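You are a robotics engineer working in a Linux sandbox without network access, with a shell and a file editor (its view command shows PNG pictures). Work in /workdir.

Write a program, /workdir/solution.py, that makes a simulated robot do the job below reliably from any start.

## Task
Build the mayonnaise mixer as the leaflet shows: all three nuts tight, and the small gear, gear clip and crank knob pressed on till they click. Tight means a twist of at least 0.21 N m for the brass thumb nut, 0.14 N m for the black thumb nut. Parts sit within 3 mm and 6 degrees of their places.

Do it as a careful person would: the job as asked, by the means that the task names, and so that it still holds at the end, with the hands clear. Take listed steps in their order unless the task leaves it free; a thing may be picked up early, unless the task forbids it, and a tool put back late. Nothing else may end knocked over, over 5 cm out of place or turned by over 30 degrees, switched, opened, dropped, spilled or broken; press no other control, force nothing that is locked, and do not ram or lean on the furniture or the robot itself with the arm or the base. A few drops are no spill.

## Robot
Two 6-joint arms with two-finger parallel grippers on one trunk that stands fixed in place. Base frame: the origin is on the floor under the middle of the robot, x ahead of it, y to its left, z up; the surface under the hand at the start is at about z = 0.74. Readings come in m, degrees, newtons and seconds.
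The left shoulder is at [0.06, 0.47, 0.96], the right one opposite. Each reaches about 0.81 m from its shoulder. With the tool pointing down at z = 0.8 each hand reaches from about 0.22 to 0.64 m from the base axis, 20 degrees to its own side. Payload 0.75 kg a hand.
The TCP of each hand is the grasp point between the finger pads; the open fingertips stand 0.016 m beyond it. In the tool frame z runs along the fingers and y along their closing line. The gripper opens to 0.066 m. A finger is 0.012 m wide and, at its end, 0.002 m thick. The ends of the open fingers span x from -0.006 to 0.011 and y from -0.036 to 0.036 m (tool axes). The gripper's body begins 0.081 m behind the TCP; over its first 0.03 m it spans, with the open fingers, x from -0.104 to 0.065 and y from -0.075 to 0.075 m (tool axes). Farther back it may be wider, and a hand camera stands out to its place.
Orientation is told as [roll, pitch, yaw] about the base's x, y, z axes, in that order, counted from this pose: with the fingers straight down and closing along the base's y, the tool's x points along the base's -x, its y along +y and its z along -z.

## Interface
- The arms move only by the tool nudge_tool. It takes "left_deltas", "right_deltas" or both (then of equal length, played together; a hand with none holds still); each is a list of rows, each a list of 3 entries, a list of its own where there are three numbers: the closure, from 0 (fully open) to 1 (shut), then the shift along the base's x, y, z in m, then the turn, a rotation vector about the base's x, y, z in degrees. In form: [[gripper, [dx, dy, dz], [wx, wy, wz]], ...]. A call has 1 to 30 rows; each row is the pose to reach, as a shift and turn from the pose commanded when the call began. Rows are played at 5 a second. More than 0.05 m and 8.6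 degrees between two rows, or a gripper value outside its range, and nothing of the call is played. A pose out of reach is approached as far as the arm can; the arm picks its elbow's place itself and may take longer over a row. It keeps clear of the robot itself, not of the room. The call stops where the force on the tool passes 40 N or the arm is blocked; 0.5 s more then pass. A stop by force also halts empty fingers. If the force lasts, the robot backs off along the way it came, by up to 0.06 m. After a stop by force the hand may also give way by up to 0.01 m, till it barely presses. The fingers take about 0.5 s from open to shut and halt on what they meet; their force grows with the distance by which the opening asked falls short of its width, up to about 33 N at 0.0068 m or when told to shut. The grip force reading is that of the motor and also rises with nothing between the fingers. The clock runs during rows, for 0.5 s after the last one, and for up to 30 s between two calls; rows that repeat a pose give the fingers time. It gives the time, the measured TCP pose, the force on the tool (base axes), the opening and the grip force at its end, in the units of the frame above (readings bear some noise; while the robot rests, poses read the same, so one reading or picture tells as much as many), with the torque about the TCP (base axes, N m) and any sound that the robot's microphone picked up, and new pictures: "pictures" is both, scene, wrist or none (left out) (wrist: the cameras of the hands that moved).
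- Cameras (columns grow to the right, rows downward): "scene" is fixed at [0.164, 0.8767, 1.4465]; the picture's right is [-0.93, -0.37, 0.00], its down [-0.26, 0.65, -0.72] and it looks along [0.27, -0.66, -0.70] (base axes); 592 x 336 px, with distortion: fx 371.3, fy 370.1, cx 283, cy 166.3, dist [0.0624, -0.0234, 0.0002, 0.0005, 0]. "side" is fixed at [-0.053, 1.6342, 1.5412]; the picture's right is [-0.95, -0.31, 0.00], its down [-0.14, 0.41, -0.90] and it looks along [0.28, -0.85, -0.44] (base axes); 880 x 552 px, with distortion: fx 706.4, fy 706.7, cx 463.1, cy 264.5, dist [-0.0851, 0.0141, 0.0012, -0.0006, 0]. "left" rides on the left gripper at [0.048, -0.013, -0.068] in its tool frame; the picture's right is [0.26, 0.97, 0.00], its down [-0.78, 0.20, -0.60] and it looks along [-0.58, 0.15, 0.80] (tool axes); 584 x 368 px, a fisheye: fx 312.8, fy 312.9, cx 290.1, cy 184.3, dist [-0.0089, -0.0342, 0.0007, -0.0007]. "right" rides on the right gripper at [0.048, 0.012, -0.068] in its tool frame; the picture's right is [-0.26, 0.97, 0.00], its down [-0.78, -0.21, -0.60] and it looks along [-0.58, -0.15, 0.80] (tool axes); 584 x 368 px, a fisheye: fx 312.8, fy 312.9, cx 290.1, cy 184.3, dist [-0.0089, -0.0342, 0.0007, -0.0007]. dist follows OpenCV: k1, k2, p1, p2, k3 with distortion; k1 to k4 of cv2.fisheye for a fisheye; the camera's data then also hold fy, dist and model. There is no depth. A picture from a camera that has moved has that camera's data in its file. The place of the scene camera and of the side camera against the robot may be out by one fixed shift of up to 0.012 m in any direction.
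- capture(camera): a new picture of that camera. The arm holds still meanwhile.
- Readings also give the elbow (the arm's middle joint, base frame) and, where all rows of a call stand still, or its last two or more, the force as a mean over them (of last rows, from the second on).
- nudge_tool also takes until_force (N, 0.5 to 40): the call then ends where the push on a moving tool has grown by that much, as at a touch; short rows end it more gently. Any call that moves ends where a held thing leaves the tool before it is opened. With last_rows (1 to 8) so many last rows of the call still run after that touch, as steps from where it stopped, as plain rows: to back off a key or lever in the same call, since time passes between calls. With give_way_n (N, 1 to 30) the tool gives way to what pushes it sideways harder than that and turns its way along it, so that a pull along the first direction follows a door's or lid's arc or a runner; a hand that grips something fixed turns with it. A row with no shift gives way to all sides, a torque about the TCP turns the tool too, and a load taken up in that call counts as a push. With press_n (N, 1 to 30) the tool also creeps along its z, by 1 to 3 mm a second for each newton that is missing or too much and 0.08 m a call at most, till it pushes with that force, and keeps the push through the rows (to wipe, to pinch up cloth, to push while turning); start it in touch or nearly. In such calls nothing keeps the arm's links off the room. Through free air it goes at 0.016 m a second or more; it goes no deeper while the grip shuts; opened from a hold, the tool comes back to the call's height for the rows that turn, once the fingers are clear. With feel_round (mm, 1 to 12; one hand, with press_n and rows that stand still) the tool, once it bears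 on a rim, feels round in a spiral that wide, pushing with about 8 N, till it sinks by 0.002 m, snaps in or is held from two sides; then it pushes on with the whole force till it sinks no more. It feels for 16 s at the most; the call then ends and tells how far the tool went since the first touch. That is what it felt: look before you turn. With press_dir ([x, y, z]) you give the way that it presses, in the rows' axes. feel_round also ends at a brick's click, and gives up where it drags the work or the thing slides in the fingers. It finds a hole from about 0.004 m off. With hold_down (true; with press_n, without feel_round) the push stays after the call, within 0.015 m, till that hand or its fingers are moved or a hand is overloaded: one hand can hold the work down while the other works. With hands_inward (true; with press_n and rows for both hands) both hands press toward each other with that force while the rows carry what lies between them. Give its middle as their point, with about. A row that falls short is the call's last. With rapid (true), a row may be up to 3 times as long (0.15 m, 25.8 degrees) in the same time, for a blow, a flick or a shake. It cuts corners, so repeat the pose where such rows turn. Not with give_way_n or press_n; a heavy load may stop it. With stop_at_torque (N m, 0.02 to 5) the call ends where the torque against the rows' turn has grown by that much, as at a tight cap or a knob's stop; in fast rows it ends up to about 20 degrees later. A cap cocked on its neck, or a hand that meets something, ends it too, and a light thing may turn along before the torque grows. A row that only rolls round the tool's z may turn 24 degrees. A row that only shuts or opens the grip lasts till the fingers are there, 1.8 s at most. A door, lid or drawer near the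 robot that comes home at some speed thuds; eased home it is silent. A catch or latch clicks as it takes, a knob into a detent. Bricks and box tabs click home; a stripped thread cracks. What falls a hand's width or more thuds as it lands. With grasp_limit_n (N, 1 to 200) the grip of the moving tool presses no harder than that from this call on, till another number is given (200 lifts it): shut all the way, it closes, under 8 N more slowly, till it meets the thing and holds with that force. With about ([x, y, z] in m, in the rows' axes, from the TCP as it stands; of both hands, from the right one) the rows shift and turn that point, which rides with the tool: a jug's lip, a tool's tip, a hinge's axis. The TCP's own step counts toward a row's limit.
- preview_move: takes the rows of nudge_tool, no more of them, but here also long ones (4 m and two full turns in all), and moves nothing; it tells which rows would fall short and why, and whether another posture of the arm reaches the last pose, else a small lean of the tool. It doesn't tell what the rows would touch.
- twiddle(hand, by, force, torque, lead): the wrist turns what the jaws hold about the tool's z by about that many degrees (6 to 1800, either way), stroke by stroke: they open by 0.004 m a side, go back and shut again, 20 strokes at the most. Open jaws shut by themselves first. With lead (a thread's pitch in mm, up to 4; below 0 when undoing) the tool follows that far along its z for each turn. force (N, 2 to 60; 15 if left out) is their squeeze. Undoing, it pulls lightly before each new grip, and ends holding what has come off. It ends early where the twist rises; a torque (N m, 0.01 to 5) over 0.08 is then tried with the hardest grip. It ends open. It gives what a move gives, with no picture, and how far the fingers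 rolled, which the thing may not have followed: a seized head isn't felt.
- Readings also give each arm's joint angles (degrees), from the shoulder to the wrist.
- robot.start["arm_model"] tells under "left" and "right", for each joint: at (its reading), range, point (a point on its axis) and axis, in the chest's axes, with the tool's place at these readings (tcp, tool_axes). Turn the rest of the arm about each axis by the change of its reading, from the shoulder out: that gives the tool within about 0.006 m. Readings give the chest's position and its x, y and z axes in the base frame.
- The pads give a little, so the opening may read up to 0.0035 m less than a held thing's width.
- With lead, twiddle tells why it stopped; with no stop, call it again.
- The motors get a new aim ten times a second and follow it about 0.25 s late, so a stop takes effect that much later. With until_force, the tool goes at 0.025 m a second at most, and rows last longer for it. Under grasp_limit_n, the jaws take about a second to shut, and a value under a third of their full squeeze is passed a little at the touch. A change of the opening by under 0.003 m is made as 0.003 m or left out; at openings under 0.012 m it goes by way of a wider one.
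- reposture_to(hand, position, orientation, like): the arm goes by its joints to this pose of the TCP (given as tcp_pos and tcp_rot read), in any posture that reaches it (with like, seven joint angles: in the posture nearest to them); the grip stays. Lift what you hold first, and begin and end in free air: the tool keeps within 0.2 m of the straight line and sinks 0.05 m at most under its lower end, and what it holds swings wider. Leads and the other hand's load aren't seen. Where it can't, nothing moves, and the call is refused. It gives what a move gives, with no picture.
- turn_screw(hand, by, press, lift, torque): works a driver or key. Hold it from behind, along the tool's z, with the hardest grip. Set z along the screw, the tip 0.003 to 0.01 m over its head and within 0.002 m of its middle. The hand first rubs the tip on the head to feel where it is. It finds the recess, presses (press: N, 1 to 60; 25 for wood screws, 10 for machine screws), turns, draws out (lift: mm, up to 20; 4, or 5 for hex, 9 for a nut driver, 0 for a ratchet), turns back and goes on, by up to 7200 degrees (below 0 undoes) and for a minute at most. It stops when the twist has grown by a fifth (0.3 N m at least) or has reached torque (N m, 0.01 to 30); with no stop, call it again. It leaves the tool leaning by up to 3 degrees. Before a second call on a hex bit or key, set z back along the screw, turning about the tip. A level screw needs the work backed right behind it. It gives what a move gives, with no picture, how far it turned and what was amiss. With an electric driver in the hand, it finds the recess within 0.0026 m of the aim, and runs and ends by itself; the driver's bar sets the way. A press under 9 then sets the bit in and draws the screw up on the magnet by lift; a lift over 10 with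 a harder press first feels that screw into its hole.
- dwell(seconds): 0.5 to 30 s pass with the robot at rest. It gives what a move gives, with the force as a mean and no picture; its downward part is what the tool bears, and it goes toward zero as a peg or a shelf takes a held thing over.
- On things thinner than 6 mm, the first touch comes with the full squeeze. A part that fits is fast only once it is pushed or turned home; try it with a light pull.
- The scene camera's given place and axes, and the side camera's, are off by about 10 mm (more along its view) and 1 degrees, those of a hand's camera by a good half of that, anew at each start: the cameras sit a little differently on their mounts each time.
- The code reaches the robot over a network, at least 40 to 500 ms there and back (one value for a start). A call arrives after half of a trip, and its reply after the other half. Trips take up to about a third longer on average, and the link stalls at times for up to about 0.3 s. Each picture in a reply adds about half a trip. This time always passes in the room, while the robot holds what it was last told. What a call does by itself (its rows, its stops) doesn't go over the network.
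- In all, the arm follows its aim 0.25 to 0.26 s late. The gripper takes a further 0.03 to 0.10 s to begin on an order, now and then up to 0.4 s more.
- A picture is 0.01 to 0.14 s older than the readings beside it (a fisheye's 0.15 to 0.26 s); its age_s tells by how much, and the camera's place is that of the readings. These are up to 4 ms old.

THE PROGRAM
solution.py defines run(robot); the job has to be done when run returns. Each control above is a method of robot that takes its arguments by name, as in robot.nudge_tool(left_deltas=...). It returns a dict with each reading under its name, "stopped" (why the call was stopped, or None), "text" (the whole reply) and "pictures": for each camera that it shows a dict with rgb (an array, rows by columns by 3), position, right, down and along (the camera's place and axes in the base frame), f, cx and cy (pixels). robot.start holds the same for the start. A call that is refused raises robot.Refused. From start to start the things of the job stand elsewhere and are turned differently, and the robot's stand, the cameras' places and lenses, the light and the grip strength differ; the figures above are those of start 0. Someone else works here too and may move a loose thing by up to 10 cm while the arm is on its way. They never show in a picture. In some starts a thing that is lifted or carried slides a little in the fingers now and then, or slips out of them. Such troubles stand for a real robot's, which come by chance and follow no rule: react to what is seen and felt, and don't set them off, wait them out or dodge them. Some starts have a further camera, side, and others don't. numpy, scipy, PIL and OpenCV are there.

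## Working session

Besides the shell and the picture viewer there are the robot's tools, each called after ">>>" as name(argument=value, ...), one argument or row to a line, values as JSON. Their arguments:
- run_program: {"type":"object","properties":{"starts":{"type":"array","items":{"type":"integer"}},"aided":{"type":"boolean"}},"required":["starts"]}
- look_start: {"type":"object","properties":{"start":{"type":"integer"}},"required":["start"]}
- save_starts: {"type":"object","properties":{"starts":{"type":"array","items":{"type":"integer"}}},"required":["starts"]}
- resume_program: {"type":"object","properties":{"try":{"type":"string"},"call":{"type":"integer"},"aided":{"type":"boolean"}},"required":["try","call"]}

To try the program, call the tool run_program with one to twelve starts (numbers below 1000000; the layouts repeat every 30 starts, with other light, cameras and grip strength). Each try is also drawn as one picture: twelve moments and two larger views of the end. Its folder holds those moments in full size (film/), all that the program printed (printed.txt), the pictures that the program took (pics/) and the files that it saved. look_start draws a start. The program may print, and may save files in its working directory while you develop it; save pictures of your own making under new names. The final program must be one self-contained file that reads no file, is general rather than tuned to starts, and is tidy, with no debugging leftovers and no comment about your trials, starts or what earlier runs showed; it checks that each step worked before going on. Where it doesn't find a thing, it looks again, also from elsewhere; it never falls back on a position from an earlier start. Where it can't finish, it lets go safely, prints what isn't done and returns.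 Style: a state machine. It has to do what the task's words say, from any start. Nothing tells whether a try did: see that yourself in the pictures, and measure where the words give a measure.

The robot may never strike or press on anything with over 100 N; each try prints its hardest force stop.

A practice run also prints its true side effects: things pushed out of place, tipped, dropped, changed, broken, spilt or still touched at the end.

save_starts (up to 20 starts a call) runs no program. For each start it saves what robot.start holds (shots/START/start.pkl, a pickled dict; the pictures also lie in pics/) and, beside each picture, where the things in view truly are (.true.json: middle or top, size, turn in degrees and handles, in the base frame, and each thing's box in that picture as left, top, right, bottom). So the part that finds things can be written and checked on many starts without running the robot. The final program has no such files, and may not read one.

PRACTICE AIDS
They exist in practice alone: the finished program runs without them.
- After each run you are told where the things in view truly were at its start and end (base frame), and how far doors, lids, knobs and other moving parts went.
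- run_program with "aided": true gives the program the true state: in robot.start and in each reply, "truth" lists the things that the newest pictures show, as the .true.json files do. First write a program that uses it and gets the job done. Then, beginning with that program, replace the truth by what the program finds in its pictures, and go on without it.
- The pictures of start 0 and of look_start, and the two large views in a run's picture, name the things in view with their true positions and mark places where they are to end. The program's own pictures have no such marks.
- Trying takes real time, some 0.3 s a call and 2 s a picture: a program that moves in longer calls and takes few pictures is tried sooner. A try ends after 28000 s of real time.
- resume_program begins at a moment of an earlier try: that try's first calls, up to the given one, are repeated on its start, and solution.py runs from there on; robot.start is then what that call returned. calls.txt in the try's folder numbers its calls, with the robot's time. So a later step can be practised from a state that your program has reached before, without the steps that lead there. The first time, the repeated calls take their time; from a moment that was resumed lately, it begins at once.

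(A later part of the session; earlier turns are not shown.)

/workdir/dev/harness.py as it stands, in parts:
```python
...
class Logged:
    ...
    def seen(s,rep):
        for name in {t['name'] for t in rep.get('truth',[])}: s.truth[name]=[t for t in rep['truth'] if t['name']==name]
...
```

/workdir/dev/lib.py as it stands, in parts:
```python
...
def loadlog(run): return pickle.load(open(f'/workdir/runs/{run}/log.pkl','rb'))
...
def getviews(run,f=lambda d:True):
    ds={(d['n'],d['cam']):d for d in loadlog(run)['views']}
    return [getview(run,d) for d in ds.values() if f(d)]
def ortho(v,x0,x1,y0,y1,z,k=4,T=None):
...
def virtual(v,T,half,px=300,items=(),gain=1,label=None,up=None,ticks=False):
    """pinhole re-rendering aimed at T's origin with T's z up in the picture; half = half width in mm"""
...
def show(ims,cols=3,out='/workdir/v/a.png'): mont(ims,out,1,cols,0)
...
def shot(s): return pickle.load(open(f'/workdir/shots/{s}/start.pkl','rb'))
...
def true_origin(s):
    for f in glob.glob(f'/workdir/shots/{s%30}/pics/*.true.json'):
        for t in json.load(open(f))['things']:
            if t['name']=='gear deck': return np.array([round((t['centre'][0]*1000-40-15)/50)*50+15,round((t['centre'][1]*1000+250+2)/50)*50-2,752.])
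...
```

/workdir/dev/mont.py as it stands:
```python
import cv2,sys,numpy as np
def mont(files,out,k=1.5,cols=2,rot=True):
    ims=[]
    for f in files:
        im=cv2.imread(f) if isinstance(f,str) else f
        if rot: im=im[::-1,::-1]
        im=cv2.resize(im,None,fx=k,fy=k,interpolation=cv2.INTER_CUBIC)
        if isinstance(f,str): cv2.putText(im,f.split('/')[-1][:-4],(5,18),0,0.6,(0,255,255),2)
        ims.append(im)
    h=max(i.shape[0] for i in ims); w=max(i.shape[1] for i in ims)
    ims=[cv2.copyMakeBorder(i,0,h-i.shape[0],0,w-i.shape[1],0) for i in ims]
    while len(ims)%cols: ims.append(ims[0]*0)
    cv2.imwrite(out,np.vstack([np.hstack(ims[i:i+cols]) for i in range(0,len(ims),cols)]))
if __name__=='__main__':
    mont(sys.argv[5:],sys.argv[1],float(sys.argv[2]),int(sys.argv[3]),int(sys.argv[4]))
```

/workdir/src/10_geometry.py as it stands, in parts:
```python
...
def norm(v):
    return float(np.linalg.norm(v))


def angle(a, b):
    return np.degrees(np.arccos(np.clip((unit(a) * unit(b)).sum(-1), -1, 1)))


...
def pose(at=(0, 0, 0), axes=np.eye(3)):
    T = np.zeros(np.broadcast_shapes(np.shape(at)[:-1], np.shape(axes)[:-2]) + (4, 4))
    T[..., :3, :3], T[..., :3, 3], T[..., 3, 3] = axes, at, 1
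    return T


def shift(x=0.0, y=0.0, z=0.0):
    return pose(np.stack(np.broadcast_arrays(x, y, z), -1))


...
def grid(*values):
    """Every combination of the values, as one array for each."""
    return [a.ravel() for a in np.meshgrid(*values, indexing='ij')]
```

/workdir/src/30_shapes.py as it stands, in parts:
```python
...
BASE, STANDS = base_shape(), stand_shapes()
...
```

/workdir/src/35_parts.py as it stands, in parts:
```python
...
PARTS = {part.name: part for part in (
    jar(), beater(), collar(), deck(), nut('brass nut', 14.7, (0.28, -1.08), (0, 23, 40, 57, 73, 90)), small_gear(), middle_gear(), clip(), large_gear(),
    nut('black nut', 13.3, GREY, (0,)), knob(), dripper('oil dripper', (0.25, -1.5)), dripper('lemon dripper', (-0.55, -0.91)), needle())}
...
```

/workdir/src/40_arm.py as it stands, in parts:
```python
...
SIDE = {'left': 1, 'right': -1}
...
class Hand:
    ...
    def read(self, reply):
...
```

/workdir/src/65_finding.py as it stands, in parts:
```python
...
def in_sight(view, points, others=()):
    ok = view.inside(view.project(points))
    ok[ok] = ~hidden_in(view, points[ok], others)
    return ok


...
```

```bash
cd /workdir && cat dev/aid.py dev/harness.py dev/build.py dev/m1.py dev/m_data.py dev/find_test.py dev/label.py dev/plan_test.py dev/lib.py
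```

```text
def centre_of(p): return np.array([0,0,p.shape.skin[:,2].max()/2])
TRUE={'jar':'mixer jar','collar':'splash collar','deck':'gear deck','brass nut':'brass thumb nut','black nut':'black thumb nut','clip':'gear clip','knob':'crank knob','needle':'drip needle'}
def _origin(self):
    if not hasattr(self,'O'):
        d=LOG.truth['gear deck'][0]['centre']; self.O=np.array([round((d[0]*1000-55)/50)*50+15,round((d[1]*1000+252)/50)*50-2,752.])
    return self.O
def _true(self,thing,near=None):
    ts=self.known.get(thing.part.name,[]); O=_origin(self)
    for t in LOG.truth.get(TRUE.get(thing.part.name,thing.part.name),[]):
        if len(ts)>1:
            i=int(np.argmin([norm(np.subtract(t['centre'],u['centre'])) for u in ts])); ts[i]=t
        else: ts[:]=[t]
    k=[t for t in self.things if t.part is thing.part].index(thing)
    return ts[k]
def _spot(self,thing): return np.array(_true(self,thing)['centre'])*1000-self.O
def _truth_of(self,thing):
    ts=LOG.truth.get(TRUE.get(thing.part.name,thing.part.name),[])
    if not ts: return None
    t=min(ts,key=lambda t:norm(np.array(t['centre'])*1000-self.O-self.hand.tool[:3,3]))
    return 'TRUE',np.array(t['centre'])*1000-self.O,'foot',np.array(t['foot_top_z'])*1000-752,'tilt',t['tilt'],'yaw',t['yaw']
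def _survey(self):
    _origin(self); self.known={}
    for n in PARTS: self.known[n]=sorted(LOG.truth[TRUE.get(n,n)],key=lambda t:-t['centre'][1])
    for th in self.things:
        if len(self.known[th.part.name])<len([t for t in self.things if t.part is th.part]):
            self.known[th.part.name]=sorted([t for t in LOG.first if t['name']==TRUE.get(th.part.name,th.part.name)],key=lambda t:-t['centre'][1])
    for th in self.things:
        t=_true(self,th); c=_spot(self,th)
        th.pose=shift(5,-250,12) if th.part.name=='deck' else pose(c)@spin(2,t['yaw'])@spin(1,t['tilt'])@pose(-centre_of(th.part))
    return self.choose_part
def _find(self,thing,views):
    t=_true(self,thing); c=_spot(self,thing); part=thing.part
    if part.name=='deck': return refit(views,part,shift(5,-250,12),self.hiders(thing),3,3,8)
    if part.name=='large gear':
        return max((refit(views,part,pose(c)@spin(2,t['yaw']+a)@pose(-centre_of(part)),self.hiders(thing),2,5,6) for a in (0,90,180,270)),key=lambda f:f.score)
    return search_pose(views,part,c,4,[t['tilt']],self.hiders(thing))
Assembly.spot=_spot; Assembly.truth_of=_truth_of; Assembly.survey=_survey; Assembly.find=_find
_survey.__name__='survey'
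def begin(robot):
    LOG.first=robot.start.get('truth',[])
    if 'RESUME' in globals():
        job,state=restore(f'{RESUME[0]}/ck/{RESUME[1]}.pkl'); patch(job); return job,getattr(job,'choose_part' if state=='finish' else state)
    job=Assembly(robot); return job,job.get_ready

def patch(job):
    for h in job.hands:
        if not hasattr(h,'lead'): h.forget_command()
    for a,b in zip(job.things,kit()): a.seat,a.depth,a.joint=b.seat,b.depth,b.joint
    job.furniture=furniture(np.mean([hand.errors[:3] - hand.shoulder for hand in job.hands], 0))


# ---- DEV HARNESS ----
import pickle as _pk, time as _tm, traceback as _tb, sys as _sys, types as _ty, os as _os
class Logged:
    def __init__(s,robot,n=0):
        s._r=robot; s.start=robot.start; s.Refused=robot.Refused; s.n=n; s.calls=[]; s.views=[]; s.t=robot.start.get('t',0); s.truth={}; s.seen(robot.start)
    def seen(s,rep):
        for name in {t['name'] for t in rep.get('truth',[])}: s.truth[name]=[t for t in rep['truth'] if t['name']==name]
    def __getattr__(s,name):
        def f(**kw):
            rep=getattr(s._r,name)(**kw); s.n+=1; s.t=rep.get('t',s.t); s.seen(rep)
            s.calls.append(dict(n=s.n,name=name,kw=kw,rep={k:v for k,v in rep.items() if k!='pictures'}))
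            for c,p in rep.get('pictures',{}).items(): p['n']=s.n; p['cam']=c; _os.makedirs('my',exist_ok=True); cv2.imwrite(f'my/{s.n:03d}_{c}.png',p['rgb'][:,:,::-1],[cv2.IMWRITE_PNG_COMPRESSION,1])
            return rep
        return f
LOG=None; _logf=None
def note(*a):
    global _logf
    if _logf is None: _logf=open('log.txt','a')
    np.set_printoptions(precision=2,suppress=True,linewidth=200)
    print(f'[{LOG.n} {LOG.t:.0f}s cpu{_tm.process_time():.0f}]' if LOG else '',*[round(float(x),2) if isinstance(x,(float,np.floating)) else x for x in a],file=_logf,flush=True)
def brief(r): return {k:(v[:70] if isinstance(v,str) else v) for k,v in r.items() if k not in('text','truth','pictures','t') and v is not None and not k.startswith(('left_','right_','chest','stopped in')) and 'joints allow' not in k}
_view0=Hand.view
def _view(self,picture=None):
    picture=picture or self.robot.capture(camera=self.name)['pictures'][self.name]
    v=_view0(self,picture); v.n=picture.get('n')
    LOG.views.append(dict(n=v.n,cam=self.name,pose=v.pose,mount=self.mount,opening=self.opening,reading=self.reading,tag=getattr(LOG,'__dict__').get('tag'),load=self.load and ([n for n,p in PARTS.items() if p.shape is self.load[0]][0],self.load[1]),lens={k:x for k,x in picture.items() if k!='rgb'}))
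    return v
Hand.view=_view
class _P(_pk.Pickler):
    def persistent_id(s,o):
        if isinstance(o,Logged): return ('robot',)
        if isinstance(o,type) and globals().get(o.__name__) is o and o.__module__==Hand.__module__: return ('g',o.__name__)
        if 'Part' in globals() and isinstance(o,Part): return ('part',o.name)
        if isinstance(o,Shape):
            for n,p in PARTS.items():
                if p.shape is o: return ('shape',n)
            if o is BASE: return ('g','BASE')
        if isinstance(o,dict) and 'pictures' in o: return ('reply',_pk.dumps({k:v for k,v in o.items() if k!='pictures'}))
        if isinstance(o,View): return ('none',)
class _U(_pk.Unpickler):
    def persistent_load(s,p):
        return LOG if p[0]=='robot' else globals()[p[1]] if p[0]=='g' else PARTS[p[1]] if p[0]=='part' else PARTS[p[1]].shape if p[0]=='shape' else _pk.loads(p[1]) if p[0]=='reply' else None
def checkpoint(state,label=''):
    _os.makedirs('ck',exist_ok=True)
    with open(f'ck/{LOG.n}.pkl','wb') as f: _P(f).dump(state)
    if LOG.n-getattr(checkpoint,'n',0)>60: flush(); checkpoint.n=LOG.n
def restore(path):
    with open(path,'rb') as f: return _U(f).load()
def flush():
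    with open('log.pkl','wb') as f: _pk.dump(dict(calls=LOG.calls,views=LOG.views),f)
def run(robot):
    global LOG,RESUME
    if 'RESUMES' in globals() and robot.start['t']>0:
        RESUME=min(RESUMES,key=lambda r:norm(np.subtract(r[2],list(robot.start['left_tcp_pos'])+list(robot.start['right_tcp_pos']))))
    LOG=Logged(robot,globals().get('RESUME',(0,0))[1])
    try: main(LOG)
    except Exception: note(_tb.format_exc()); print(_tb.format_exc()[-700:])
    flush()
"""python3 dev/build.py [main.py] [run call] : src + harness + main -> solution.py ; no args: final build"""
import sys,glob,re
src=''.join(open(f).read() for f in sorted(glob.glob('/workdir/src/[0-9]*.py')))
if len(sys.argv)>1:
    src+=open('/workdir/dev/harness.py').read()
    if len(sys.argv)>2:
        import pickle
        class U(pickle.Unpickler): pass
        L=[]
        for run,n in zip(sys.argv[2::2],sys.argv[3::2]):
            c=[c for c in pickle.load(open(f'/workdir/runs/{run}/log.pkl','rb'))['calls'] if c['n']<=int(n) and 'left_tcp_pos' in c['rep']][-1]['rep']
            L.append((f'/workdir/runs/{run}',int(n),list(c['left_tcp_pos'])+list(c['right_tcp_pos'])))
        src+=f"RESUMES={L}\n"
    src+=open(sys.argv[1]).read()
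else:
    out=[]; 
    for l in src.split('\n'):
        if re.match(r'\s*(note|checkpoint)\(',l): continue
        out.append(l)
    src='\n'.join(out).rstrip()+'\n'
src="import os as _o\nfor _k in ('OMP_NUM_THREADS','OPENBLAS_NUM_THREADS'): _o.environ[_k]='1'\n"*(len(sys.argv)>1)+src
compile(src,'solution.py','exec'); open('/workdir/solution.py','w').write(src); print(len(src.split('\n')),'lines')
exec(open('/workdir/dev/aid.py').read())
def main(robot):
    job,state=begin(robot)
    job.run(state)
exec(open('/workdir/dev/aid.py').read())
def main(robot):
    job,state=begin(robot)
    LOG.tag='cal'; job.get_ready(); clean=job.furniture
    job.furniture=clean+[(Shape().box(-230, 200, -700, 750, 0, 110), np.eye(4))]
    LOG.tag='survey'; job.sweep_table()
    job.furniture=clean+[(Shape().box(-230, 200, 560, 800, 0, 70), np.eye(4))]
    job.survey(); checkpoint((job,'choose_part'))
    for th in sorted(job.things,key=lambda t:-t.pose[1,3]):
        at=job.spot(th); LOG.tag=(job.things.index(th),th.part.name,at)
        note(th.part.name,at,len(job.look_at(at,125+0.43*norm(np.ptp(th.part.shape.skin,axis=0)),2,but=th)))
    checkpoint((job,'choose_part'))
exec(open('/workdir/dev/lib.py').read())
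ORDER=(('deck','large gear','collar','middle gear'),('lemon dripper','oil dripper','knob','brass nut'),('jar',),('small gear','black nut','needle','clip'),('beater',))
for run in sys.argv[1:]:
    lab=pickle.load(open(f'runs/{run}/labels.pkl','rb')); vs=getviews(run,lambda d:d['tag']=='survey')
    for cam in SIDE:
        mine=[v for v in vs if v.d['cam']==cam]; c=colour_cast(mine)
        for v in mine: v.cast=c
    t00=time.time(); chart=Chart(vs,(-205,-580),(300,720)); print(run)
    others=[(s,np.eye(4)) for s in (BASE,*STANDS)]
    T=find_leaflet(vs); others+=[(LEAFLET.shape,T)]*(T is not None)
    for gi,group in enumerate(ORDER):
      for n in group:
        P=PARTS[n]; t0=time.time(); cnt=sum(l['name']==n for l in lab); fits=search_chart(chart,P,cnt,others); out=[]
        for f in fits[:4]:
            m=apply(f.pose,P.middle); l=min(lab,key=lambda l:norm(apply(l['pose'],PARTS[l['name']].middle)-m)); d=norm(apply(l['pose'],PARTS[l['name']].middle)-m)
            ok=l['name']==n and d<8
            out.append(f"{f.score:.2f}"+(f"*({d:.0f},{angle(f.pose[:3,2],l['pose'][:3,2]) if P.period!=360 else gap(f.pose,l['pose'])[1]:.0f})" if ok else f"[{l['name'] if d<25 else m[:2].astype(int)}]"))
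        if ''.join(out[:cnt]).count('*')<cnt or fits[cnt-1].score<.45 or (len(fits)>cnt and fits[cnt].score>fits[cnt-1].score-.15): print('  ',n.ljust(14),f'{time.time()-t0:.1f}s',*out)
      others+=[(PARTS[l['name']].shape,l['pose']) for l in lab if l['name'] in group]
      if gi==0: c=chart.cloth(others); others+=[(c,np.eye(4))]*bool(c)
    print(f'   {time.time()-t00:.0f}s')
"""label.py runs... : true poses (truth centre/tilt + search on close views) -> runs/X/labels.pkl"""
exec(open('/workdir/dev/lib.py').read())
exec(open('/workdir/dev/aid.py').read())
VERBOSE=False
for run in sys.argv[1:]:
    log=loadlog(run); st=int(run.split('start')[1]); O=true_origin(st); things=kit(); out=[]
    truth={c['n']:c['rep'].get('truth',[]) for c in log['calls']}
    line=[]
    for k,th in enumerate(things):
        vs=getviews(run,lambda d:isinstance(d['tag'],tuple) and d['tag'][0]==k); P=th.part; at=vs[0].d['tag'][2]
        ts=[t for v in vs for t in truth[v.n] if t['name']==TRUE.get(P.name,P.name)]
        t=min(ts,key=lambda t:norm(np.array(t['centre'])*1000-O-at)); c=np.array(t['centre'])*1000-O
        hid=[(s,np.eye(4)) for s in (BASE,*STANDS)]+[(PARTS['deck'].shape,shift(5,-250,12))]*(P.name!='deck')
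        if P.name=='deck': f=refit(vs,P,shift(5,-250,12),hid,3,3,8)
        else:
            fs=[]
            for R in attitudes(P,[t['tilt']]):
                T=pose(c)@R@pose(-centre_of(P)); fs.append((sum(match_map(v,P.shape,T,5,hid)[0].max() for v in vs),T))
            fs.sort(key=lambda x:-x[0]); f=max((refit(vs,P,T,hid,2,4,8) for _,T in fs[:6]),key=lambda f:f.score)
        out.append(dict(name=P.name,pose=f.pose,score=f.score,centre=c,tilt=t['tilt'],foot=t['foot_top_z'][0]*1000-752))
        line.append(f"{f.score:.2f}/{t['tilt']}")
    pickle.dump(out,open(f'/workdir/runs/{run}/labels.pkl','wb')); print(st,*line)
exec(open('/workdir/dev/lib.py').read())
exec(open('/workdir/dev/aid.py').read())
for st in map(int,sys.argv[1:]):
    r=FakeRobot(st); LOG=Logged(r); O=true_origin(st)
    tr={}
    for f in glob.glob(f'/workdir/shots/{st}/pics/*.true.json'):
        for t in json.load(open(f))['things']: tr[(t['name'],tuple(t['centre']))]=t
    LOG.first=list(tr.values()); LOG.seen(dict(truth=LOG.first))
    job=Assembly(LOG); job.hands=[Hand(LOG,n,O) for n in SIDE]; job.furniture=furniture(-O)
    job.survey()
    out=[]; t0=time.time()
    for th in job.things:
        job.thing=th; VERBOSE=False
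        try: job.plan_grip(); m=job.move; out.append(f'{m.hand.name[0]}{angle(m.grip.pose[:3,2],-Z):.0f}/{m.cost:.1f}'.ljust(8))
        except Trouble:
            P=th.part; e=[min(access(h,th.place@P.spins@g.pose,g.opening,th.depth+15,job.obstacles(th)+[(P.shape,th.place)]).min() for g in P.grips)<99 for h in job.hands]
            b=[min(access(h,th.pose@P.spins@g.pose,g.opening,30,job.obstacles()).min() for g in P.grips)<99 for h in job.hands]
            out.append(('--'+''.join(c for c,x in zip('lr',b) if x)+'>'+''.join(c for c,x in zip('lr',e) if x)).ljust(8))
        th.pose=th.place
    print(str(st).ljust(2),*out,f'{time.time()-t0:.0f}s')
import glob,pickle,json,sys,os,time
for _f in sorted(glob.glob('/workdir/src/[0-9]*.py')): exec(compile(open(_f).read(),_f,'exec'),globals())
exec(open('/workdir/dev/harness.py').read())
def note(*a): print(*[round(float(x),2) if isinstance(x,(float,np.floating)) else x for x in a]) if VERBOSE else None
VERBOSE=True
sys.path.insert(0,'/workdir/dev')
from mont import mont
np.set_printoptions(precision=2,suppress=True,linewidth=170)
def loadlog(run): return pickle.load(open(f'/workdir/runs/{run}/log.pkl','rb'))
def getview(run,d):
    p=dict(d['lens']); fs=glob.glob(f"/workdir/runs/{run}/my/{d['n']:03d}_{d['cam']}.png"); p['rgb']=cv2.imread(fs[0])[:,:,::-1].copy()
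    v=View(p); v.pose=d['pose']; v.blockers=[(finger_shape(d['opening']),inv(d['mount']))]; v.d=d; v.n=d['n']; v.run=run
    return v
def getviews(run,f=lambda d:True):
    ds={(d['n'],d['cam']):d for d in loadlog(run)['views']}
    return [getview(run,d) for d in ds.values() if f(d)]
def ortho(v,x0,x1,y0,y1,z,k=4,T=None):
    xs=np.arange(x1,x0,-1/k); ys=np.arange(y1,y0,-1/k)
    P=np.stack(np.broadcast_arrays(xs[:,None],ys[None,:],z),-1).astype(float)
    if T is not None: P=apply(T,P)
    uv=v.project(P).astype(np.float32)
    im=cv2.remap(np.ascontiguousarray(v.rgb[:,:,::-1]),uv[...,0],uv[...,1],cv2.INTER_CUBIC)
    st=20 if x1-x0>100 else 10
    for x in np.arange(np.ceil(x0/st)*st,x1,st):
        r=int((x1-x)*k); cv2.line(im,(0,r),(12,r),(0,255,255)); cv2.putText(im,f'{x:.0f}',(14,r+4),0,0.4,(0,255,255),1)
        for y in np.arange(np.ceil(y0/st)*st,y1,st): cv2.circle(im,(int((y1-y)*k),r),1,(255,0,255),-1)
    for y in np.arange(np.ceil(y0/st)*st,y1,st):
        c=int((y1-y)*k); cv2.line(im,(c,0),(c,12),(0,255,255)); cv2.putText(im,f'{y:.0f}',(c-12,24),0,0.4,(0,255,255),1)
    return im
def draw(v,items,k=3,crop=None,others=(),rot=False,gain=1,label=None):
    im=cv2.resize(np.ascontiguousarray(v.rgb[:,:,::-1]),None,fx=k,fy=k,interpolation=cv2.INTER_CUBIC)
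    if gain!=1: im=(255*(im/255.)**(1/gain)).astype(np.uint8)
    cols=[(255,0,255),(0,255,0),(0,255,255),(255,255,0),(0,0,255)]
    for j,(s,T) in enumerate(items):
        i,P,uv,n=seen_edges(v,s,T,others)
        for u in uv: cv2.circle(im,tuple(np.round(((u+.5)*k-.5)*16).astype(int)),int(0.8*16),cols[j%5],-1,cv2.LINE_AA,4)
    if crop is not None:
        (cx,cy),w,h=crop
        im=cv2.getRectSubPix(im,(int(w*k),int(h*k)),(float(int(cx*k)),float(int(cy*k))))
    im=im[::-1,::-1].copy() if rot else im
    if label is not None: cv2.putText(im,str(label),(3,14),0,0.45,(0,255,255),1)
    return im
def virtual(v,T,half,px=300,items=(),gain=1,label=None,up=None,ticks=False):
    """pinhole re-rendering aimed at T's origin with T's z up in the picture; half = half width in mm"""
    eye=v.pose[:3,3]; c=T[:3,3]; a=unit(c-eye); up=T[:3,2] if up is None else up
    r=unit(np.cross(a,up)); d=np.cross(a,r); g=(np.arange(px)+.5)/px*2*half-half
    P=c+g[None,:,None]*r+g[:,None,None]*d; uv=v.project(P).astype(np.float32)
    im=cv2.remap(np.ascontiguousarray(v.rgb[:,:,::-1]),uv[...,0],uv[...,1],cv2.INTER_CUBIC)
    if gain!=1: im=(255*(im/255.)**(1/gain)).astype(np.uint8)
    def pix(W):
        W=W-eye; W=W*(norm(c-eye)/(W@a))[:,None]; return (np.column_stack([W@r,W@d])+half)/(2*half)*px-.5
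    cols=[(255,0,255),(0,255,0),(0,255,255),(255,255,0),(0,0,255)]
    for j,(s,S) in enumerate(items):
        i,Q,_,n=seen_edges(v,s,S)
        for u in pix(apply(S,Q)): cv2.circle(im,tuple(np.round(u*16).astype(int)),int(0.7*16),cols[j%5],-1,cv2.LINE_AA,4)
    if ticks:
        zs=np.arange(-60,121,5.)
        for z,u in zip(zs,pix(c+zs[:,None]*up)):
            cv2.line(im,(0,int(u[1])),(10 if z%10==0 else 5,int(u[1])),(0,255,255))
            if z%10==0: cv2.putText(im,f'{z:.0f}',(12,int(u[1])+4),0,0.35,(0,255,255),1)
        for x,u in zip(zs,pix(c+zs[:,None]*r)): cv2.line(im,(int(u[0]),px),(int(u[0]),px-(16 if x==0 else 10 if x%10==0 else 5)),(0,255,255))
    if label is not None: cv2.putText(im,str(label),(40,14),0,0.45,(0,255,255),1)
    return im
def show(ims,cols=3,out='/workdir/v/a.png'): mont(ims,out,1,cols,0)
def bundle(obs,poses,doubt,make,par,sig,widths=(8,5,3,2,2,2),centres=None,verbose=True):
    """obs: (view,pose index,arg,others); make(par,arg)->Shape; sig: prior sd of the free parameters"""
    free=list(sig); par=dict(par); p0=dict(par); poses=[T.copy() for T in poses]; centres=centres or [T.copy() for T in poses]
    nf=len(free); N=nf+6*len(poses); doubt=np.broadcast_to(np.array(doubt,float),(len(poses),6))
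    for width in widths:
        rows=[]; cache={}
        for v,j,arg,oth in obs:
            key=repr(arg)
            if key not in cache:
                s=make(par,arg); alt=[]
                for k in free:
                    for e in (1e-3,-1e-3):
                        a=make({**par,k:par[k]+e},arg)
                        if len(a.edges)==len(s.edges): break
                    alt.append((a,e))
                cache[key]=(s,alt)
            s,alt=cache[key]; T=poses[j]
            i,P,uv,n=seen_edges(v,s,T,oth)
            if len(i)<8: rows.append(None); continue
            eye=apply(inv(T),v.pose[:3,3])
            J=[((v.project(apply(T,a.contour(eye)[i]))-uv)*n).sum(1)/e if not np.array_equal(a.edges,s.edges) else np.zeros(len(i)) for a,e in alt]
            J+=[((v.project(apply(nudged(T,st,np.zeros(3)),P))-uv)*n).sum(1)/.01 for st in .01*np.eye(6)]
            o,c=edges_across(v,uv,n,np.ceil(width+1))
            rows.append((np.r_[np.arange(nf),nf+6*j+np.arange(6)],np.array(J).T,o,c,s.edges[i,7]*min(1,300/len(i))))
        pr=np.r_[[1/sig[k]**2 for k in free],(1/np.square(doubt+1e-3)).ravel()]
        so=np.r_[[par[k]-p0[k] for k in free],np.concatenate([np.r_[(inv(C)@T)[:3,3],turn_of(inv(C)@T)] for C,T in zip(centres,poses)])]
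        x=np.zeros(N)
        for sg in np.geomspace(width/2,max(width/4.5,.45),5):
            H=np.diag(pr); b=-pr*(so+x)
            for r in rows:
                if r is None: continue
                ix,J,o,c,w=r; m=o-(J@x[ix])[:,None]; l=c*np.exp(-.5*(m/sg)**2); t=l.sum(1); tr=w/(t+.25)/sg**2
                H[np.ix_(ix,ix)]+=(J*(tr*t)[:,None]).T@J; b[ix]+=J.T@(tr*(l*m).sum(1))
            x+=np.linalg.solve(H,b)
        for a,k in enumerate(free): par[k]+=x[a]
        poses=[nudged(T,x[nf+6*j:nf+6*j+6],np.zeros(3)) for j,T in enumerate(poses)]
    sc=np.array([0 if r is None else ((np.minimum(1.6*r[3],1)*np.exp(-.5*((r[2]-(r[1]@x[r[0]])[:,None])/.8)**2)).max(1)@r[4]/r[4].sum()) for r in rows])
    sd=np.sqrt(np.diag(np.linalg.inv(H)))
    if verbose: print(' '.join(f'{k}={par[k]:.2f}({sd[a]:.2f})' for a,k in enumerate(free))); print('scores',np.percentile(sc,[0,10,50,90]))
    return par,poses,sc
def shot(s): return pickle.load(open(f'/workdir/shots/{s}/start.pkl','rb'))
def shot_truth(s):
    return json.load(open(f'/workdir/shots/{s}/pics/000_scene.true.json'))['things']
def true_origin(s):
    for f in glob.glob(f'/workdir/shots/{s%30}/pics/*.true.json'):
        for t in json.load(open(f))['things']:
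            if t['name']=='gear deck': return np.array([round((t['centre'][0]*1000-40-15)/50)*50+15,round((t['centre'][1]*1000+250+2)/50)*50-2,752.])
class FakeRobot:
    Refused=Exception
    def __init__(s,n): s.start=shot(n)
def plot(rows,names,scale,out='/workdir/v/a.png',W=1700,H=140):
    """rows: list of lists of series"""
    im=np.full((H*len(rows),W,3),255,np.uint8)
    for j,ser in enumerate(rows):
        y0=H//2+H*j; k=H/4/np.broadcast_to(scale,len(rows))[j]; cv2.line(im,(0,y0),(W,y0),(170,170,170)); cv2.putText(im,f'{names[j]} (grid {H/4/k:g})',(2,y0-H//2+14),0,.5,(0,0,0))
        for dd in(-1,1): cv2.line(im,(0,y0+H//4*dd),(W,y0+H//4*dd),(225,225,225))
        for a,c in zip(ser,((0,0,255),(255,0,0),(0,160,0),(0,160,255))):
            P=np.column_stack([10+np.arange(len(a))*(W-20)/len(a),y0-k*np.asarray(a)]).astype(np.int32); cv2.polylines(im,[P],False,c,1,cv2.LINE_AA)
            for p in P: cv2.circle(im,tuple(map(int,p)),2,c,-1)
    cv2.imwrite(out,im)
```

```bash
cd /workdir && for r in 017_start0 017_start16 017_start28; do echo == $r; ls runs/$r/ck | sort -n | tail -12 | tr '\n' ' '; echo; tail -32 runs/$r/log.txt | cut -c1-260; done
```

```text
== 017_start0
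101.pkl 106.pkl 112.pkl 114.pkl 116.pkl 121.pkl 123.pkl 129.pkl 133.pkl 172.pkl 174.pkl 177.pkl 
[152 397s cpu18] stroke 334.8 1029.23 [-0.9   0.48 -0.53] [0.21, -0.01, 0.1] 28.5 {}
[157 417s cpu18] stroke 334.48 1363.72 [-1.72  0.94 -0.48] [0.2, -0.04, 0.12] 28.5 {}
[162 436s cpu18] stroke 334.88 1698.6 [-0.72  0.52  0.25] [0.27, 0.04, 0.08] 28.5 {}
[167 456s cpu18] stroke 334.5 2033.1 [-1.1   0.47  0.38] [0.31, -0.02, 0.11] 28.5 {}
[171 471s cpu18] stroke 164.76 2197.85 [ 0.89 -0.56  0.46] [0.12, -0.02, -0.22] 28.5 {'stopped': 'stopped in row 22 (left hand): the torque grew by the amount asked; th'}
[172 472s cpu18] STATE let_go brass nut
[174 475s cpu18] placed 0.62 [ 1.04  0.22 -1.47  2.97 -0.3   0.02] ('TRUE', array([-15.,  85., 125.]), 'foot', array([118., 133.]), 'tilt', 0, 'yaw', -142.0)
[174 475s cpu18] STATE choose_part brass nut
[174 475s cpu18] STATE look_at_part brass nut
[177 487s cpu20] found 0.7 386 [ 0.2  -0.26 -1.19] 23.65
[177 487s cpu20] STATE plan_grip brass nut
[177 487s cpu20] plan right 2.46 lean 20.0 [ 0.   0.  10.5] 43.4
[177 487s cpu20] STATE take_part brass nut
[178 490s cpu20] last look 0.64 183 [ 0.13  0.38 -0.01 -0.05 -1.05 -0.46]
[180 493s cpu20] at grip [ 0.43  0.01 -0.74  0.1  -0.01 -0.14]
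[181 494s cpu20] gripped 28.5 29.4 [ 0.43  0.1  -0.53  0.07  0.01 -0.28] 32.9
[182 497s cpu20] Traceback (most recent call last):
  File "solution.py", line 1534, in run
    try: main(LOG)
         ~~~~^^^^^
  File "solution.py", line 1540, in main
    job.run(state)
    ~~~~~~~^^^^^^^
  File "solution.py", line 1274, in run
    state = state()
  File "solution.py", line 1363, in take_part
    view = hand.view(go_straight(hand, shift(z=32) @ hand.tool, 8, rest=2, pictures='wrist')['pictures'][hand.name])
                     ~~~~~~~~~~~^^^^^^^^^^^^^^^^^^^^^^^^^^^^^^^^^^^^^^^^^^^^^^^^^^^^^^^^^^^^
  File "solution.py", line 1121, in go_straight
    raise Trouble(f'the {hand.name} hand did not get through ({reply["stopped"] or "out of reach"})')
<run_path>.Trouble: the right hand did not get through (stopped in row 6 (right hand): the held thing left the tool; the commanded pose is now the measured one)

== 017_start16
283.pkl 294.pkl 296.pkl 299.pkl 307.pkl 310.pkl 314.pkl 318.pkl 320.pkl 322.pkl 327.pkl 329.pkl 
[320 779s cpu31] STATE look_at_part black nut
[322 787s cpu31] found 0.55 342 [-0.37 -0.77 -0.04] 2.67
[322 787s cpu31] STATE plan_grip black nut
[322 787s cpu32] plan right 3.32 lean 28.0 [ 0.   0.  10.5] 40.6
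[322 787s cpu32] STATE take_part black nut
[323 790s cpu32] last look 0.54 182 [-0.87  0.66  1.44  0.22 -0.66  0.01]
[325 792s cpu32] at grip [ 0.88  0.18  0.07 -0.13  0.07  0.05]
[326 793s cpu32] gripped 25.8 26.6 [-0.44 -0.05  0.63  0.03 -0.25  0.2 ] 23.2
[327 795s cpu32] in hand 0.6 143 25.8 [-0.87  0.17  1.2   0.04 -0.85 -0.04]
[327 795s cpu32] STATE carry_part black nut
[329 800s cpu32] in hand 0.62 142 25.8 [-0.14 -0.08  0.4  -0.14 -0.08  0.16]
[329 800s cpu32] parent 0.84 53 [-1.34 -1.2   0.52 -0.08  0.13  0.17]
[329 800s cpu32] STATE fit_part black nut
[330 801s cpu32] aimed [ 0.05 -0.02 13.35 -0.1   0.6  -0.02]
[331 802s cpu32] entering 0 -2.34 [-0.01  0.15]
[332 804s cpu32] entering 2 -2.3 [0.06 0.08]
[333 809s cpu32] entering 3.5 -2.28 [-0.02  0.1 ]
[334 815s cpu32] entering 5 -2.57 [0.02 0.07]
[335 820s cpu32] entering None -3.25 [0.07 0.14]
[335 820s cpu32] Traceback (most recent call last):
  File "solution.py", line 1534, in run
    try: main(LOG)
         ~~~~^^^^^
  File "solution.py", line 1540, in main
    job.run(state)
    ~~~~~~~^^^^^^^
  File "solution.py", line 1274, in run
    state = state()
  File "solution.py", line 1390, in fit_part
    raise Trouble(f'the {thing.part.name} does not go on')
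<run_path>.Trouble: the black nut does not go on

== 017_start28
219.pkl 221.pkl 223.pkl 234.pkl 236.pkl 238.pkl 243.pkl 245.pkl 251.pkl 255.pkl 257.pkl 259.pkl 
[242 702s cpu24] gripped 43.5 44 [-0.55  0.31  0.25 -0.28  0.02  0.02] 30.6
[243 704s cpu24] in hand 0.59 192 43.5 [-0.33  0.07  0.29  0.38  0.03  0.25]
[243 704s cpu24] STATE carry_part middle gear
[245 710s cpu24] in hand 0.54 190 43.4 [ 0.09 -0.03  0.84 -0.32 -0.23 -3.39]
[245 710s cpu24] parent 0.8 207 [-0.7  -1.34 -0.2   0.07 -0.02  0.11]
[245 710s cpu24] STATE fit_part middle gear
[249 714s cpu24] aimed [-0.22 -0.22 19.04 -0.49  0.26 -0.04]
[250 715s cpu24] entering 0 -0.83 [1.34 1.39]
[251 717s cpu24] entering 2 -4.47 [-0.62 -0.08]
[251 717s cpu24] STATE seat_part middle gear
[252 719s cpu24] seating 3 [ 0.55  0.38  2.68 -0.35  0.02  0.07]
[253 720s cpu24] seating 6 [-0.25 -0.04  0.57 -0.42  0.05  0.16]
[254 720s cpu24] home True ('TRUE', array([ 32.,  -1., 123.]), 'foot', array([118., 128.]), 'tilt', 0, 'yaw', 12.0)
[255 721s cpu24] STATE let_go middle gear
[257 725s cpu24] placed 0.69 [-0.48  0.13  0.14  0.3   0.81  0.2 ] ('TRUE', array([ 32.,  -1., 123.]), 'foot', array([118., 128.]), 'tilt', 0, 'yaw', 12.0)
[257 725s cpu24] STATE choose_part middle gear
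[257 725s cpu24] STATE look_at_part clip
[259 733s cpu25] found 0.8 365 [ 0.31 -0.2  -1.53] 0.6
[259 733s cpu25] STATE plan_grip clip
[259 733s cpu25] Traceback (most recent call last):
  File "solution.py", line 1534, in run
    try: main(LOG)
         ~~~~^^^^^
  File "solution.py", line 1540, in main
    job.run(state)
    ~~~~~~~^^^^^^^
  File "solution.py", line 1274, in run
    state = state()
  File "solution.py", line 1338, in plan_grip
    raise Trouble(f'there is no way to take the {part.name}')
<run_path>.Trouble: there is no way to take the clip
```

View /workdir/start0/pics/000_side.png

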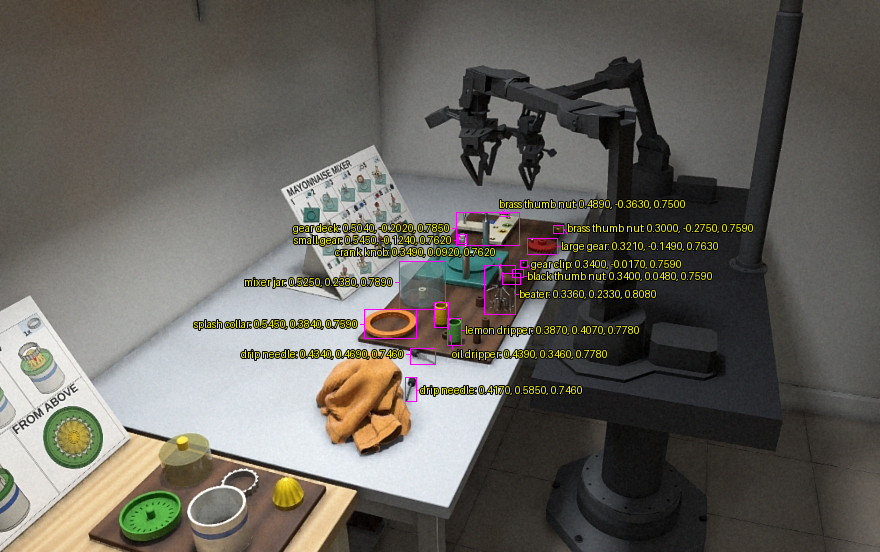

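```bash
cd /workdir && export OMP_NUM_THREADS=1 OPENBLAS_NUM_THREADS=1 && cat > dev/t.py <<'E'
exec(open('/workdir/dev/lib.py').read())
ims=[]
for st in range(30,36):
    run=f'018_start{st}'; lab=pickle.load(open(f'runs/{run}/labels.pkl','rb'))
    for k in (12,13):
        l=lab[k]
        for v in getviews(run,lambda d:isinstance(d['tag'],tuple) and d['tag'][0]==k):
            top=l['pose']@shift(z=45); a=angle(v.pose[:3,3]-top[:3,3],top[:3,2])
            ims.append((a,virtual(v,top,32,300,gain=1.5,label=f'{st} {a:.0f}')))
ims.sort(key=lambda x:x[0]); show([i for a,i in ims[:8]],4)
E
python3 dev/t.py
```

```text
(no output)
```

View /workdir/v/a.png

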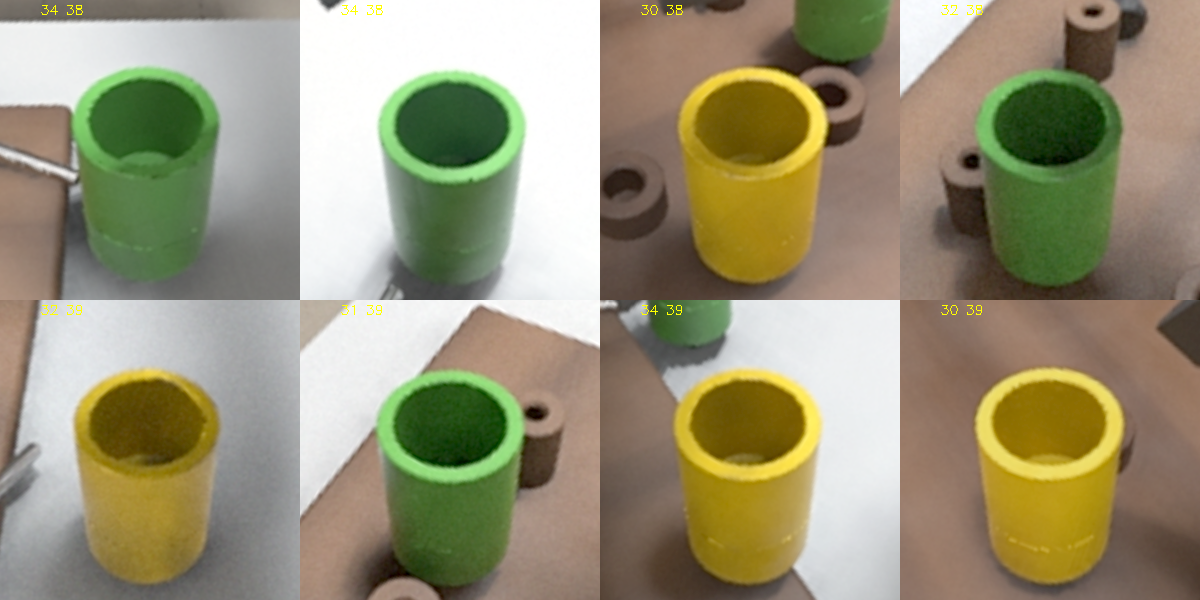

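```bash
cd /workdir && grep -h -E "press|STATE fit_part (small|clip)|placed" runs/017_start16/log.txt runs/017_start28/log.txt | sed -e 's/array//g' -e "s/'//g" | cut -c1-230 | grep -E "press|fit_part" ; ls runs/017_start28/ck | sort -n | tr '\n' ' '; python3 - <<'E'
import pickle
s=pickle.load(open('/workdir/shots/0/start.pkl','rb'))
print([k for k in s.keys()])
E
```

```text
[232 624s cpu24] STATE fit_part small gear
[235 628s cpu24] STATE press_part small gear
[237 630s cpu25] press 4 [-1.39 -1.27  2.44 -0.54  0.93 -0.38] [-1.1, -3.2, 3.4] {} (TRUE, ([ -2.,  -1., 131.]), foot, ([119., 142.]), tilt, 3, yaw, -54.0)
[239 632s cpu25] press 8 [-0.95  1.07  1.85  0.14  0.59 -0.54] [0.0, -0.5, 9.4] {} (TRUE, ([ -2.,   1., 130.]), foot, ([119., 141.]), tilt, 2, yaw, -54.0)
[241 634s cpu25] press 12 [-0.53  0.99  1.69  0.16  0.29 -0.71] [3.6, 4.7, 15.6] {} (TRUE, ([ -1.,   1., 130.]), foot, ([119., 141.]), tilt, 2, yaw, -54.0)
[243 636s cpu25] press 16 [-1.15  0.44  1.72  0.22  0.08 -0.82] [3.2, 3.9, 18.5] {} (TRUE, ([ -2.,   0., 130.]), foot, ([118., 141.]), tilt, 2, yaw, -54.0)
[245 638s cpu25] press 20 [-0.84 -0.02  0.65  0.25 -0.2  -0.96] [2.3, 2.2, 20.1] {heard: snap} (TRUE, ([ -2.,   0., 129.]), foot, ([118., 140.]), tilt, 2, yaw, -54.0)
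[279 716s cpu28] STATE fit_part clip
[283 721s cpu28] STATE press_part clip
[285 723s cpu28] press 4 [ 0.87 -0.2   1.5  -0.34  1.46 -0.24] [0.9, -2.3, 7.4] {} (TRUE, ([ 32.,   0., 137.]), foot, ([129., 144.]), tilt, 2, yaw, -90.0)
[287 725s cpu28] press 8 [ 0.87 -0.01  1.44 -0.62  1.33 -0.33] [-0.9, 0.4, 9.4] {} (TRUE, ([ 32.,   0., 137.]), foot, ([129., 144.]), tilt, 2, yaw, -90.0)
[289 727s cpu28] press 12 [ 0.98 -0.02  1.29 -0.89  1.17 -0.5 ] [1.4, -2.4, 12.2] {} (TRUE, ([ 32.,   0., 137.]), foot, ([129., 144.]), tilt, 2, yaw, -90.0)
[291 729s cpu28] press 16 [ 1.38 -0.16  0.24 -1.17  0.98 -0.71] [2.7, -4.1, 14.1] {heard: snap} (TRUE, ([ 32.,   0., 136.]), foot, ([128., 143.]), tilt, 2, yaw, -91.0)
[293 731s cpu28] press 20 [ 1.34 -0.05 -0.05 -1.49  0.98 -0.81] [1.4, -3.5, 16.6] {} (TRUE, ([ 32.,   0., 136.]), foot, ([128., 143.]), tilt, 1, yaw, -91.0)
[221 664s cpu21] STATE fit_part small gear
[223 667s cpu21] STATE press_part small gear
[225 669s cpu21] press 4 [-0.62 -0.62  6.38 -1.73 -0.34  0.1 ] [2.8, 2.0, 3.5] {} (TRUE, ([ -1.,  -2., 135.]), foot, ([124., 147.]), tilt, 2, yaw, 127.0)
[227 672s cpu21] press 8 [-0.94  0.12  1.01 -1.98 -0.39  0.05] [0.4, -0.1, 7.5] {} (TRUE, ([ -1.,  -1., 130.]), foot, ([119., 142.]), tilt, 2, yaw, 126.0)
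[229 674s cpu21] press 12 [-0.49  0.77  0.46 -2.01 -0.67 -0.04] [-1.2, -0.8, 14.4] {} (TRUE, ([ -1.,   0., 130.]), foot, ([118., 141.]), tilt, 2, yaw, 126.0)
[231 677s cpu21] press 16 [ 0.09  1.11  0.4  -1.99 -0.87 -0.14] [-1.3, -0.5, 17.7] {} (TRUE, ([ -1.,   0., 129.]), foot, ([118., 141.]), tilt, 2, yaw, 126.0)
[233 679s cpu21] press 20 [-0.38 -0.16 -0.77 -2.36 -0.91 -0.15] [3.0, 2.8, 21.2] {heard: snap} (TRUE, ([ -1.,  -1., 129.]), foot, ([118., 139.]), tilt, 1, yaw, 126.0)
0.pkl 24.pkl 26.pkl 31.pkl 33.pkl 35.pkl 38.pkl 40.pkl 42.pkl 48.pkl 50.pkl 52.pkl 58.pkl 60.pkl 63.pkl 68.pkl 70.pkl 72.pkl 77.pkl 79.pkl 82.pkl 87.pkl 89.pkl 93.pkl 99.pkl 101.pkl 103.pkl 108.pkl 110.pkl 115.pkl 119.pkl 155.pkl 157.pkl 159.pkl 164.pkl 166.pkl 170.pkl 174.pkl 210.pkl 212.pkl 214.pkl 219.pkl 221.pkl 223.pkl 234.pkl 236.pkl 238.pkl 243.pkl 245.pkl 251.pkl 255.pkl 257.pkl 259.pkl ['stopped', 'text', 't', 'left_tcp_pos', 'left_tcp_rot', 'left_contact_force', 'left_torque', 'left_opening', 'left_grasp_force', 'left_joint angles', 'left_elbow', 'right_tcp_pos', 'right_tcp_rot', 'right_contact_force', 'right_torque', 'right_opening', 'right_grasp_force', 'right_joint angles', 'right_elbow', 'chest position', 'chest axes', 'pictures', 'arm_model']
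```

```bash
cd /workdir && export OMP_NUM_THREADS=1 OPENBLAS_NUM_THREADS=1 && cat > dev/moved.py <<'E'
exec(open('/workdir/dev/lib.py').read())
for run in sys.argv[1:]:
    log=loadlog(run); seen={}; O=true_origin(int(run.split('start')[1])); tags={d['n']:d['tag'] for d in log['views']}
    for t in shot(int(run.split('start')[1])%30).get('truth',[]): pass
    for f in glob.glob(f"/workdir/shots/{int(run.split('start')[1])%30}/pics/*.true.json"):
        for t in json.load(open(f))['things']: seen.setdefault(t['name'],{})[tuple(t['centre'])]=0
    for c in log['calls']:
        for t in c['rep'].get('truth',[]):
            s=seen.setdefault(t['name'],{}); k=min(s,key=lambda k:norm(np.subtract(k,t['centre'])),default=None)
            if k is None or norm(np.subtract(k,t['centre']))>0.006:
                if k is not None and t['centre'][2]<0.80:
                    P=np.array(t['centre'])*1000; d=[min(norm(np.array(cc['rep'][h+'_tcp_pos'])*1000-np.array(k)*1000) for h in SIDE) for cc in log['calls'] if cc['n']<=c['n'] and 'left_tcp_pos' in cc['rep']]
                    print(run,t['name'],'last seen',s[k],'now call',c['n'],np.array(k)*1000-O,'->',P-O,'tilt',t['tilt'],'tcp dist',np.array(d[max(s[k]-3,0):]).astype(int)[-8:],'min before',int(min(d[:max(s[k],1)])))
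                s[tuple(t['centre'])]=c['n']
            else: s[k]=c['n']
E
python3 dev/moved.py 018_start3{0,1,2,3,4,5} 008_start{0,3,16,22} 2>&1 | cut -c1-220; python3 - <<'E'
import json,glob,collections
c=collections.Counter()
for s in range(30):
    d={}
    for f in glob.glob(f'/workdir/shots/{s}/pics/*.true.json'):
        for t in json.load(open(f))['things']: d[(t['name'],tuple(t['centre']))]=t
    for t in d.values():
        if t['name'] in('drip needle','crank knob','beater'): c[(t['name'],t['tilt'],round(t['foot_top_z'][0]*1000-752))]+=1
print(sorted(c.items()))
E
```

```text
008_start3 brass thumb nut last seen 141 now call 142 [-166. -328.    7.] -> [ -71. -338.    7.] tilt 0 tcp dist [] min before 109
008_start16 gear clip last seen 114 now call 115 [-125.  -65.    7.] -> [-136. -108.    7.] tilt 0 tcp dist [] min before 72
008_start22 crank knob last seen 12 now call 13 [-131.   87.   11.] -> [-123.  110.   11.] tilt 85 tcp dist [323 322  87  80] min before 87
[(('beater', 0, 0), 29), (('beater', 1, 1), 1), (('crank knob', 0, 3), 16), (('crank knob', 84, -7), 5), (('crank knob', 85, -8), 1), (('crank knob', 85, -7), 2), (('crank knob', 85, -5), 1), (('crank knob', 85, -4), 2), (('crank knob', 85, -3), 2), (('crank knob', 87, -2), 1), (('drip needle', 0, -12), 1), (('drip needle', 68, -19), 3), (('drip needle', 70, -18), 1), (('drip needle', 72, -17), 1), (('drip needle', 79, -11), 1), (('drip needle', 80, -10), 1), (('drip needle', 81, -10), 1), (('drip needle', 82, -9), 1), (('drip needle', 83, -21), 3), (('drip needle', 83, -20), 4), (('drip needle', 83, -8), 13), (('drip needle', 83, -6), 25), (('drip needle', 99, -14), 1), (('drip needle', 102, -16), 1), (('drip needle', 106, -16), 1), (('drip needle', 111, -14), 1), (('drip needle', 180, -12), 1)]
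```

```bash
cd /workdir && export OMP_NUM_THREADS=1 OPENBLAS_NUM_THREADS=1 && cat > dev/t.py <<'E'
exec(open('/workdir/dev/lib.py').read())
vs=getviews('017_start16',lambda d:d['n']>100)
P=np.column_stack(grid(np.arange(-40,120,20),np.arange(-350,-140,20),[6]))
vs.sort(key=lambda v:-in_sight(v,P).mean()-v.pose[2,3]/2000)
show([ortho(v,-70,140,-380,-130,12,2) for v in vs[:3]],3)
E
python3 dev/t.py
```

```text
(no output)
```

View /workdir/v/a.png

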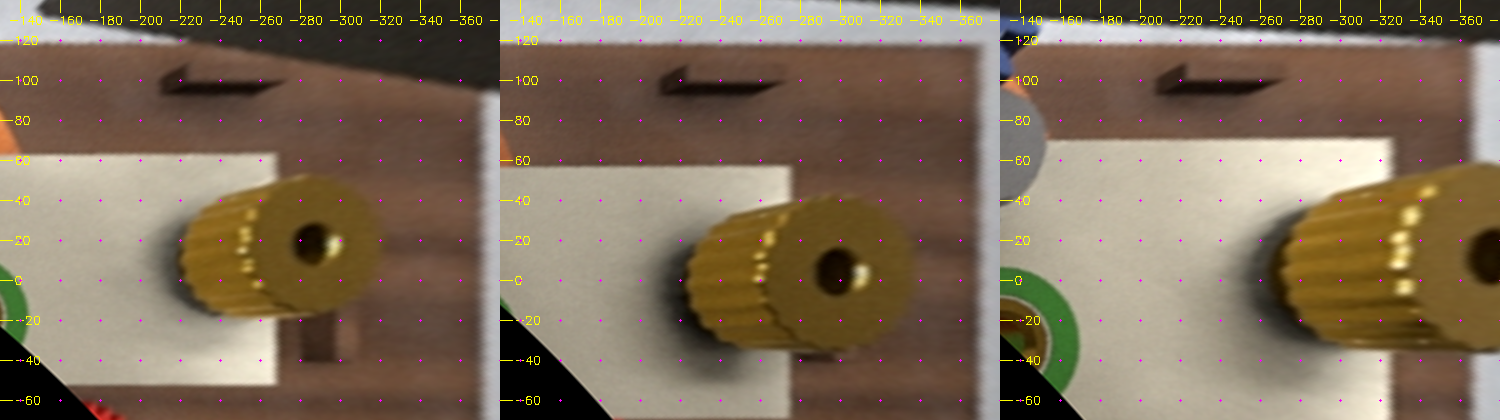

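```bash
cd /workdir && export OMP_NUM_THREADS=1 OPENBLAS_NUM_THREADS=1 && cat > dev/t.py <<'E'
exec(open('/workdir/dev/lib.py').read())
vs=getviews('017_start16',lambda d:d['n']>95)+getviews('017_start28',lambda d:d['n']>95)+getviews('017_start0',lambda d:d['n']>95)
P=np.column_stack(grid(np.arange(-50,30,10),np.arange(-330,-170,10),[6]))
vs.sort(key=lambda v:-in_sight(v,P,[(PARTS['deck'].shape,shift(z=108)),(BASE,np.eye(4))]).mean()+norm(v.pose[:2,3]-(-10,-250))/1000)
show([ortho(v,-70,140,-380,-130,12,2) for v in vs[:3]],3)
E
python3 dev/t.py
```

```text
(no output)
```

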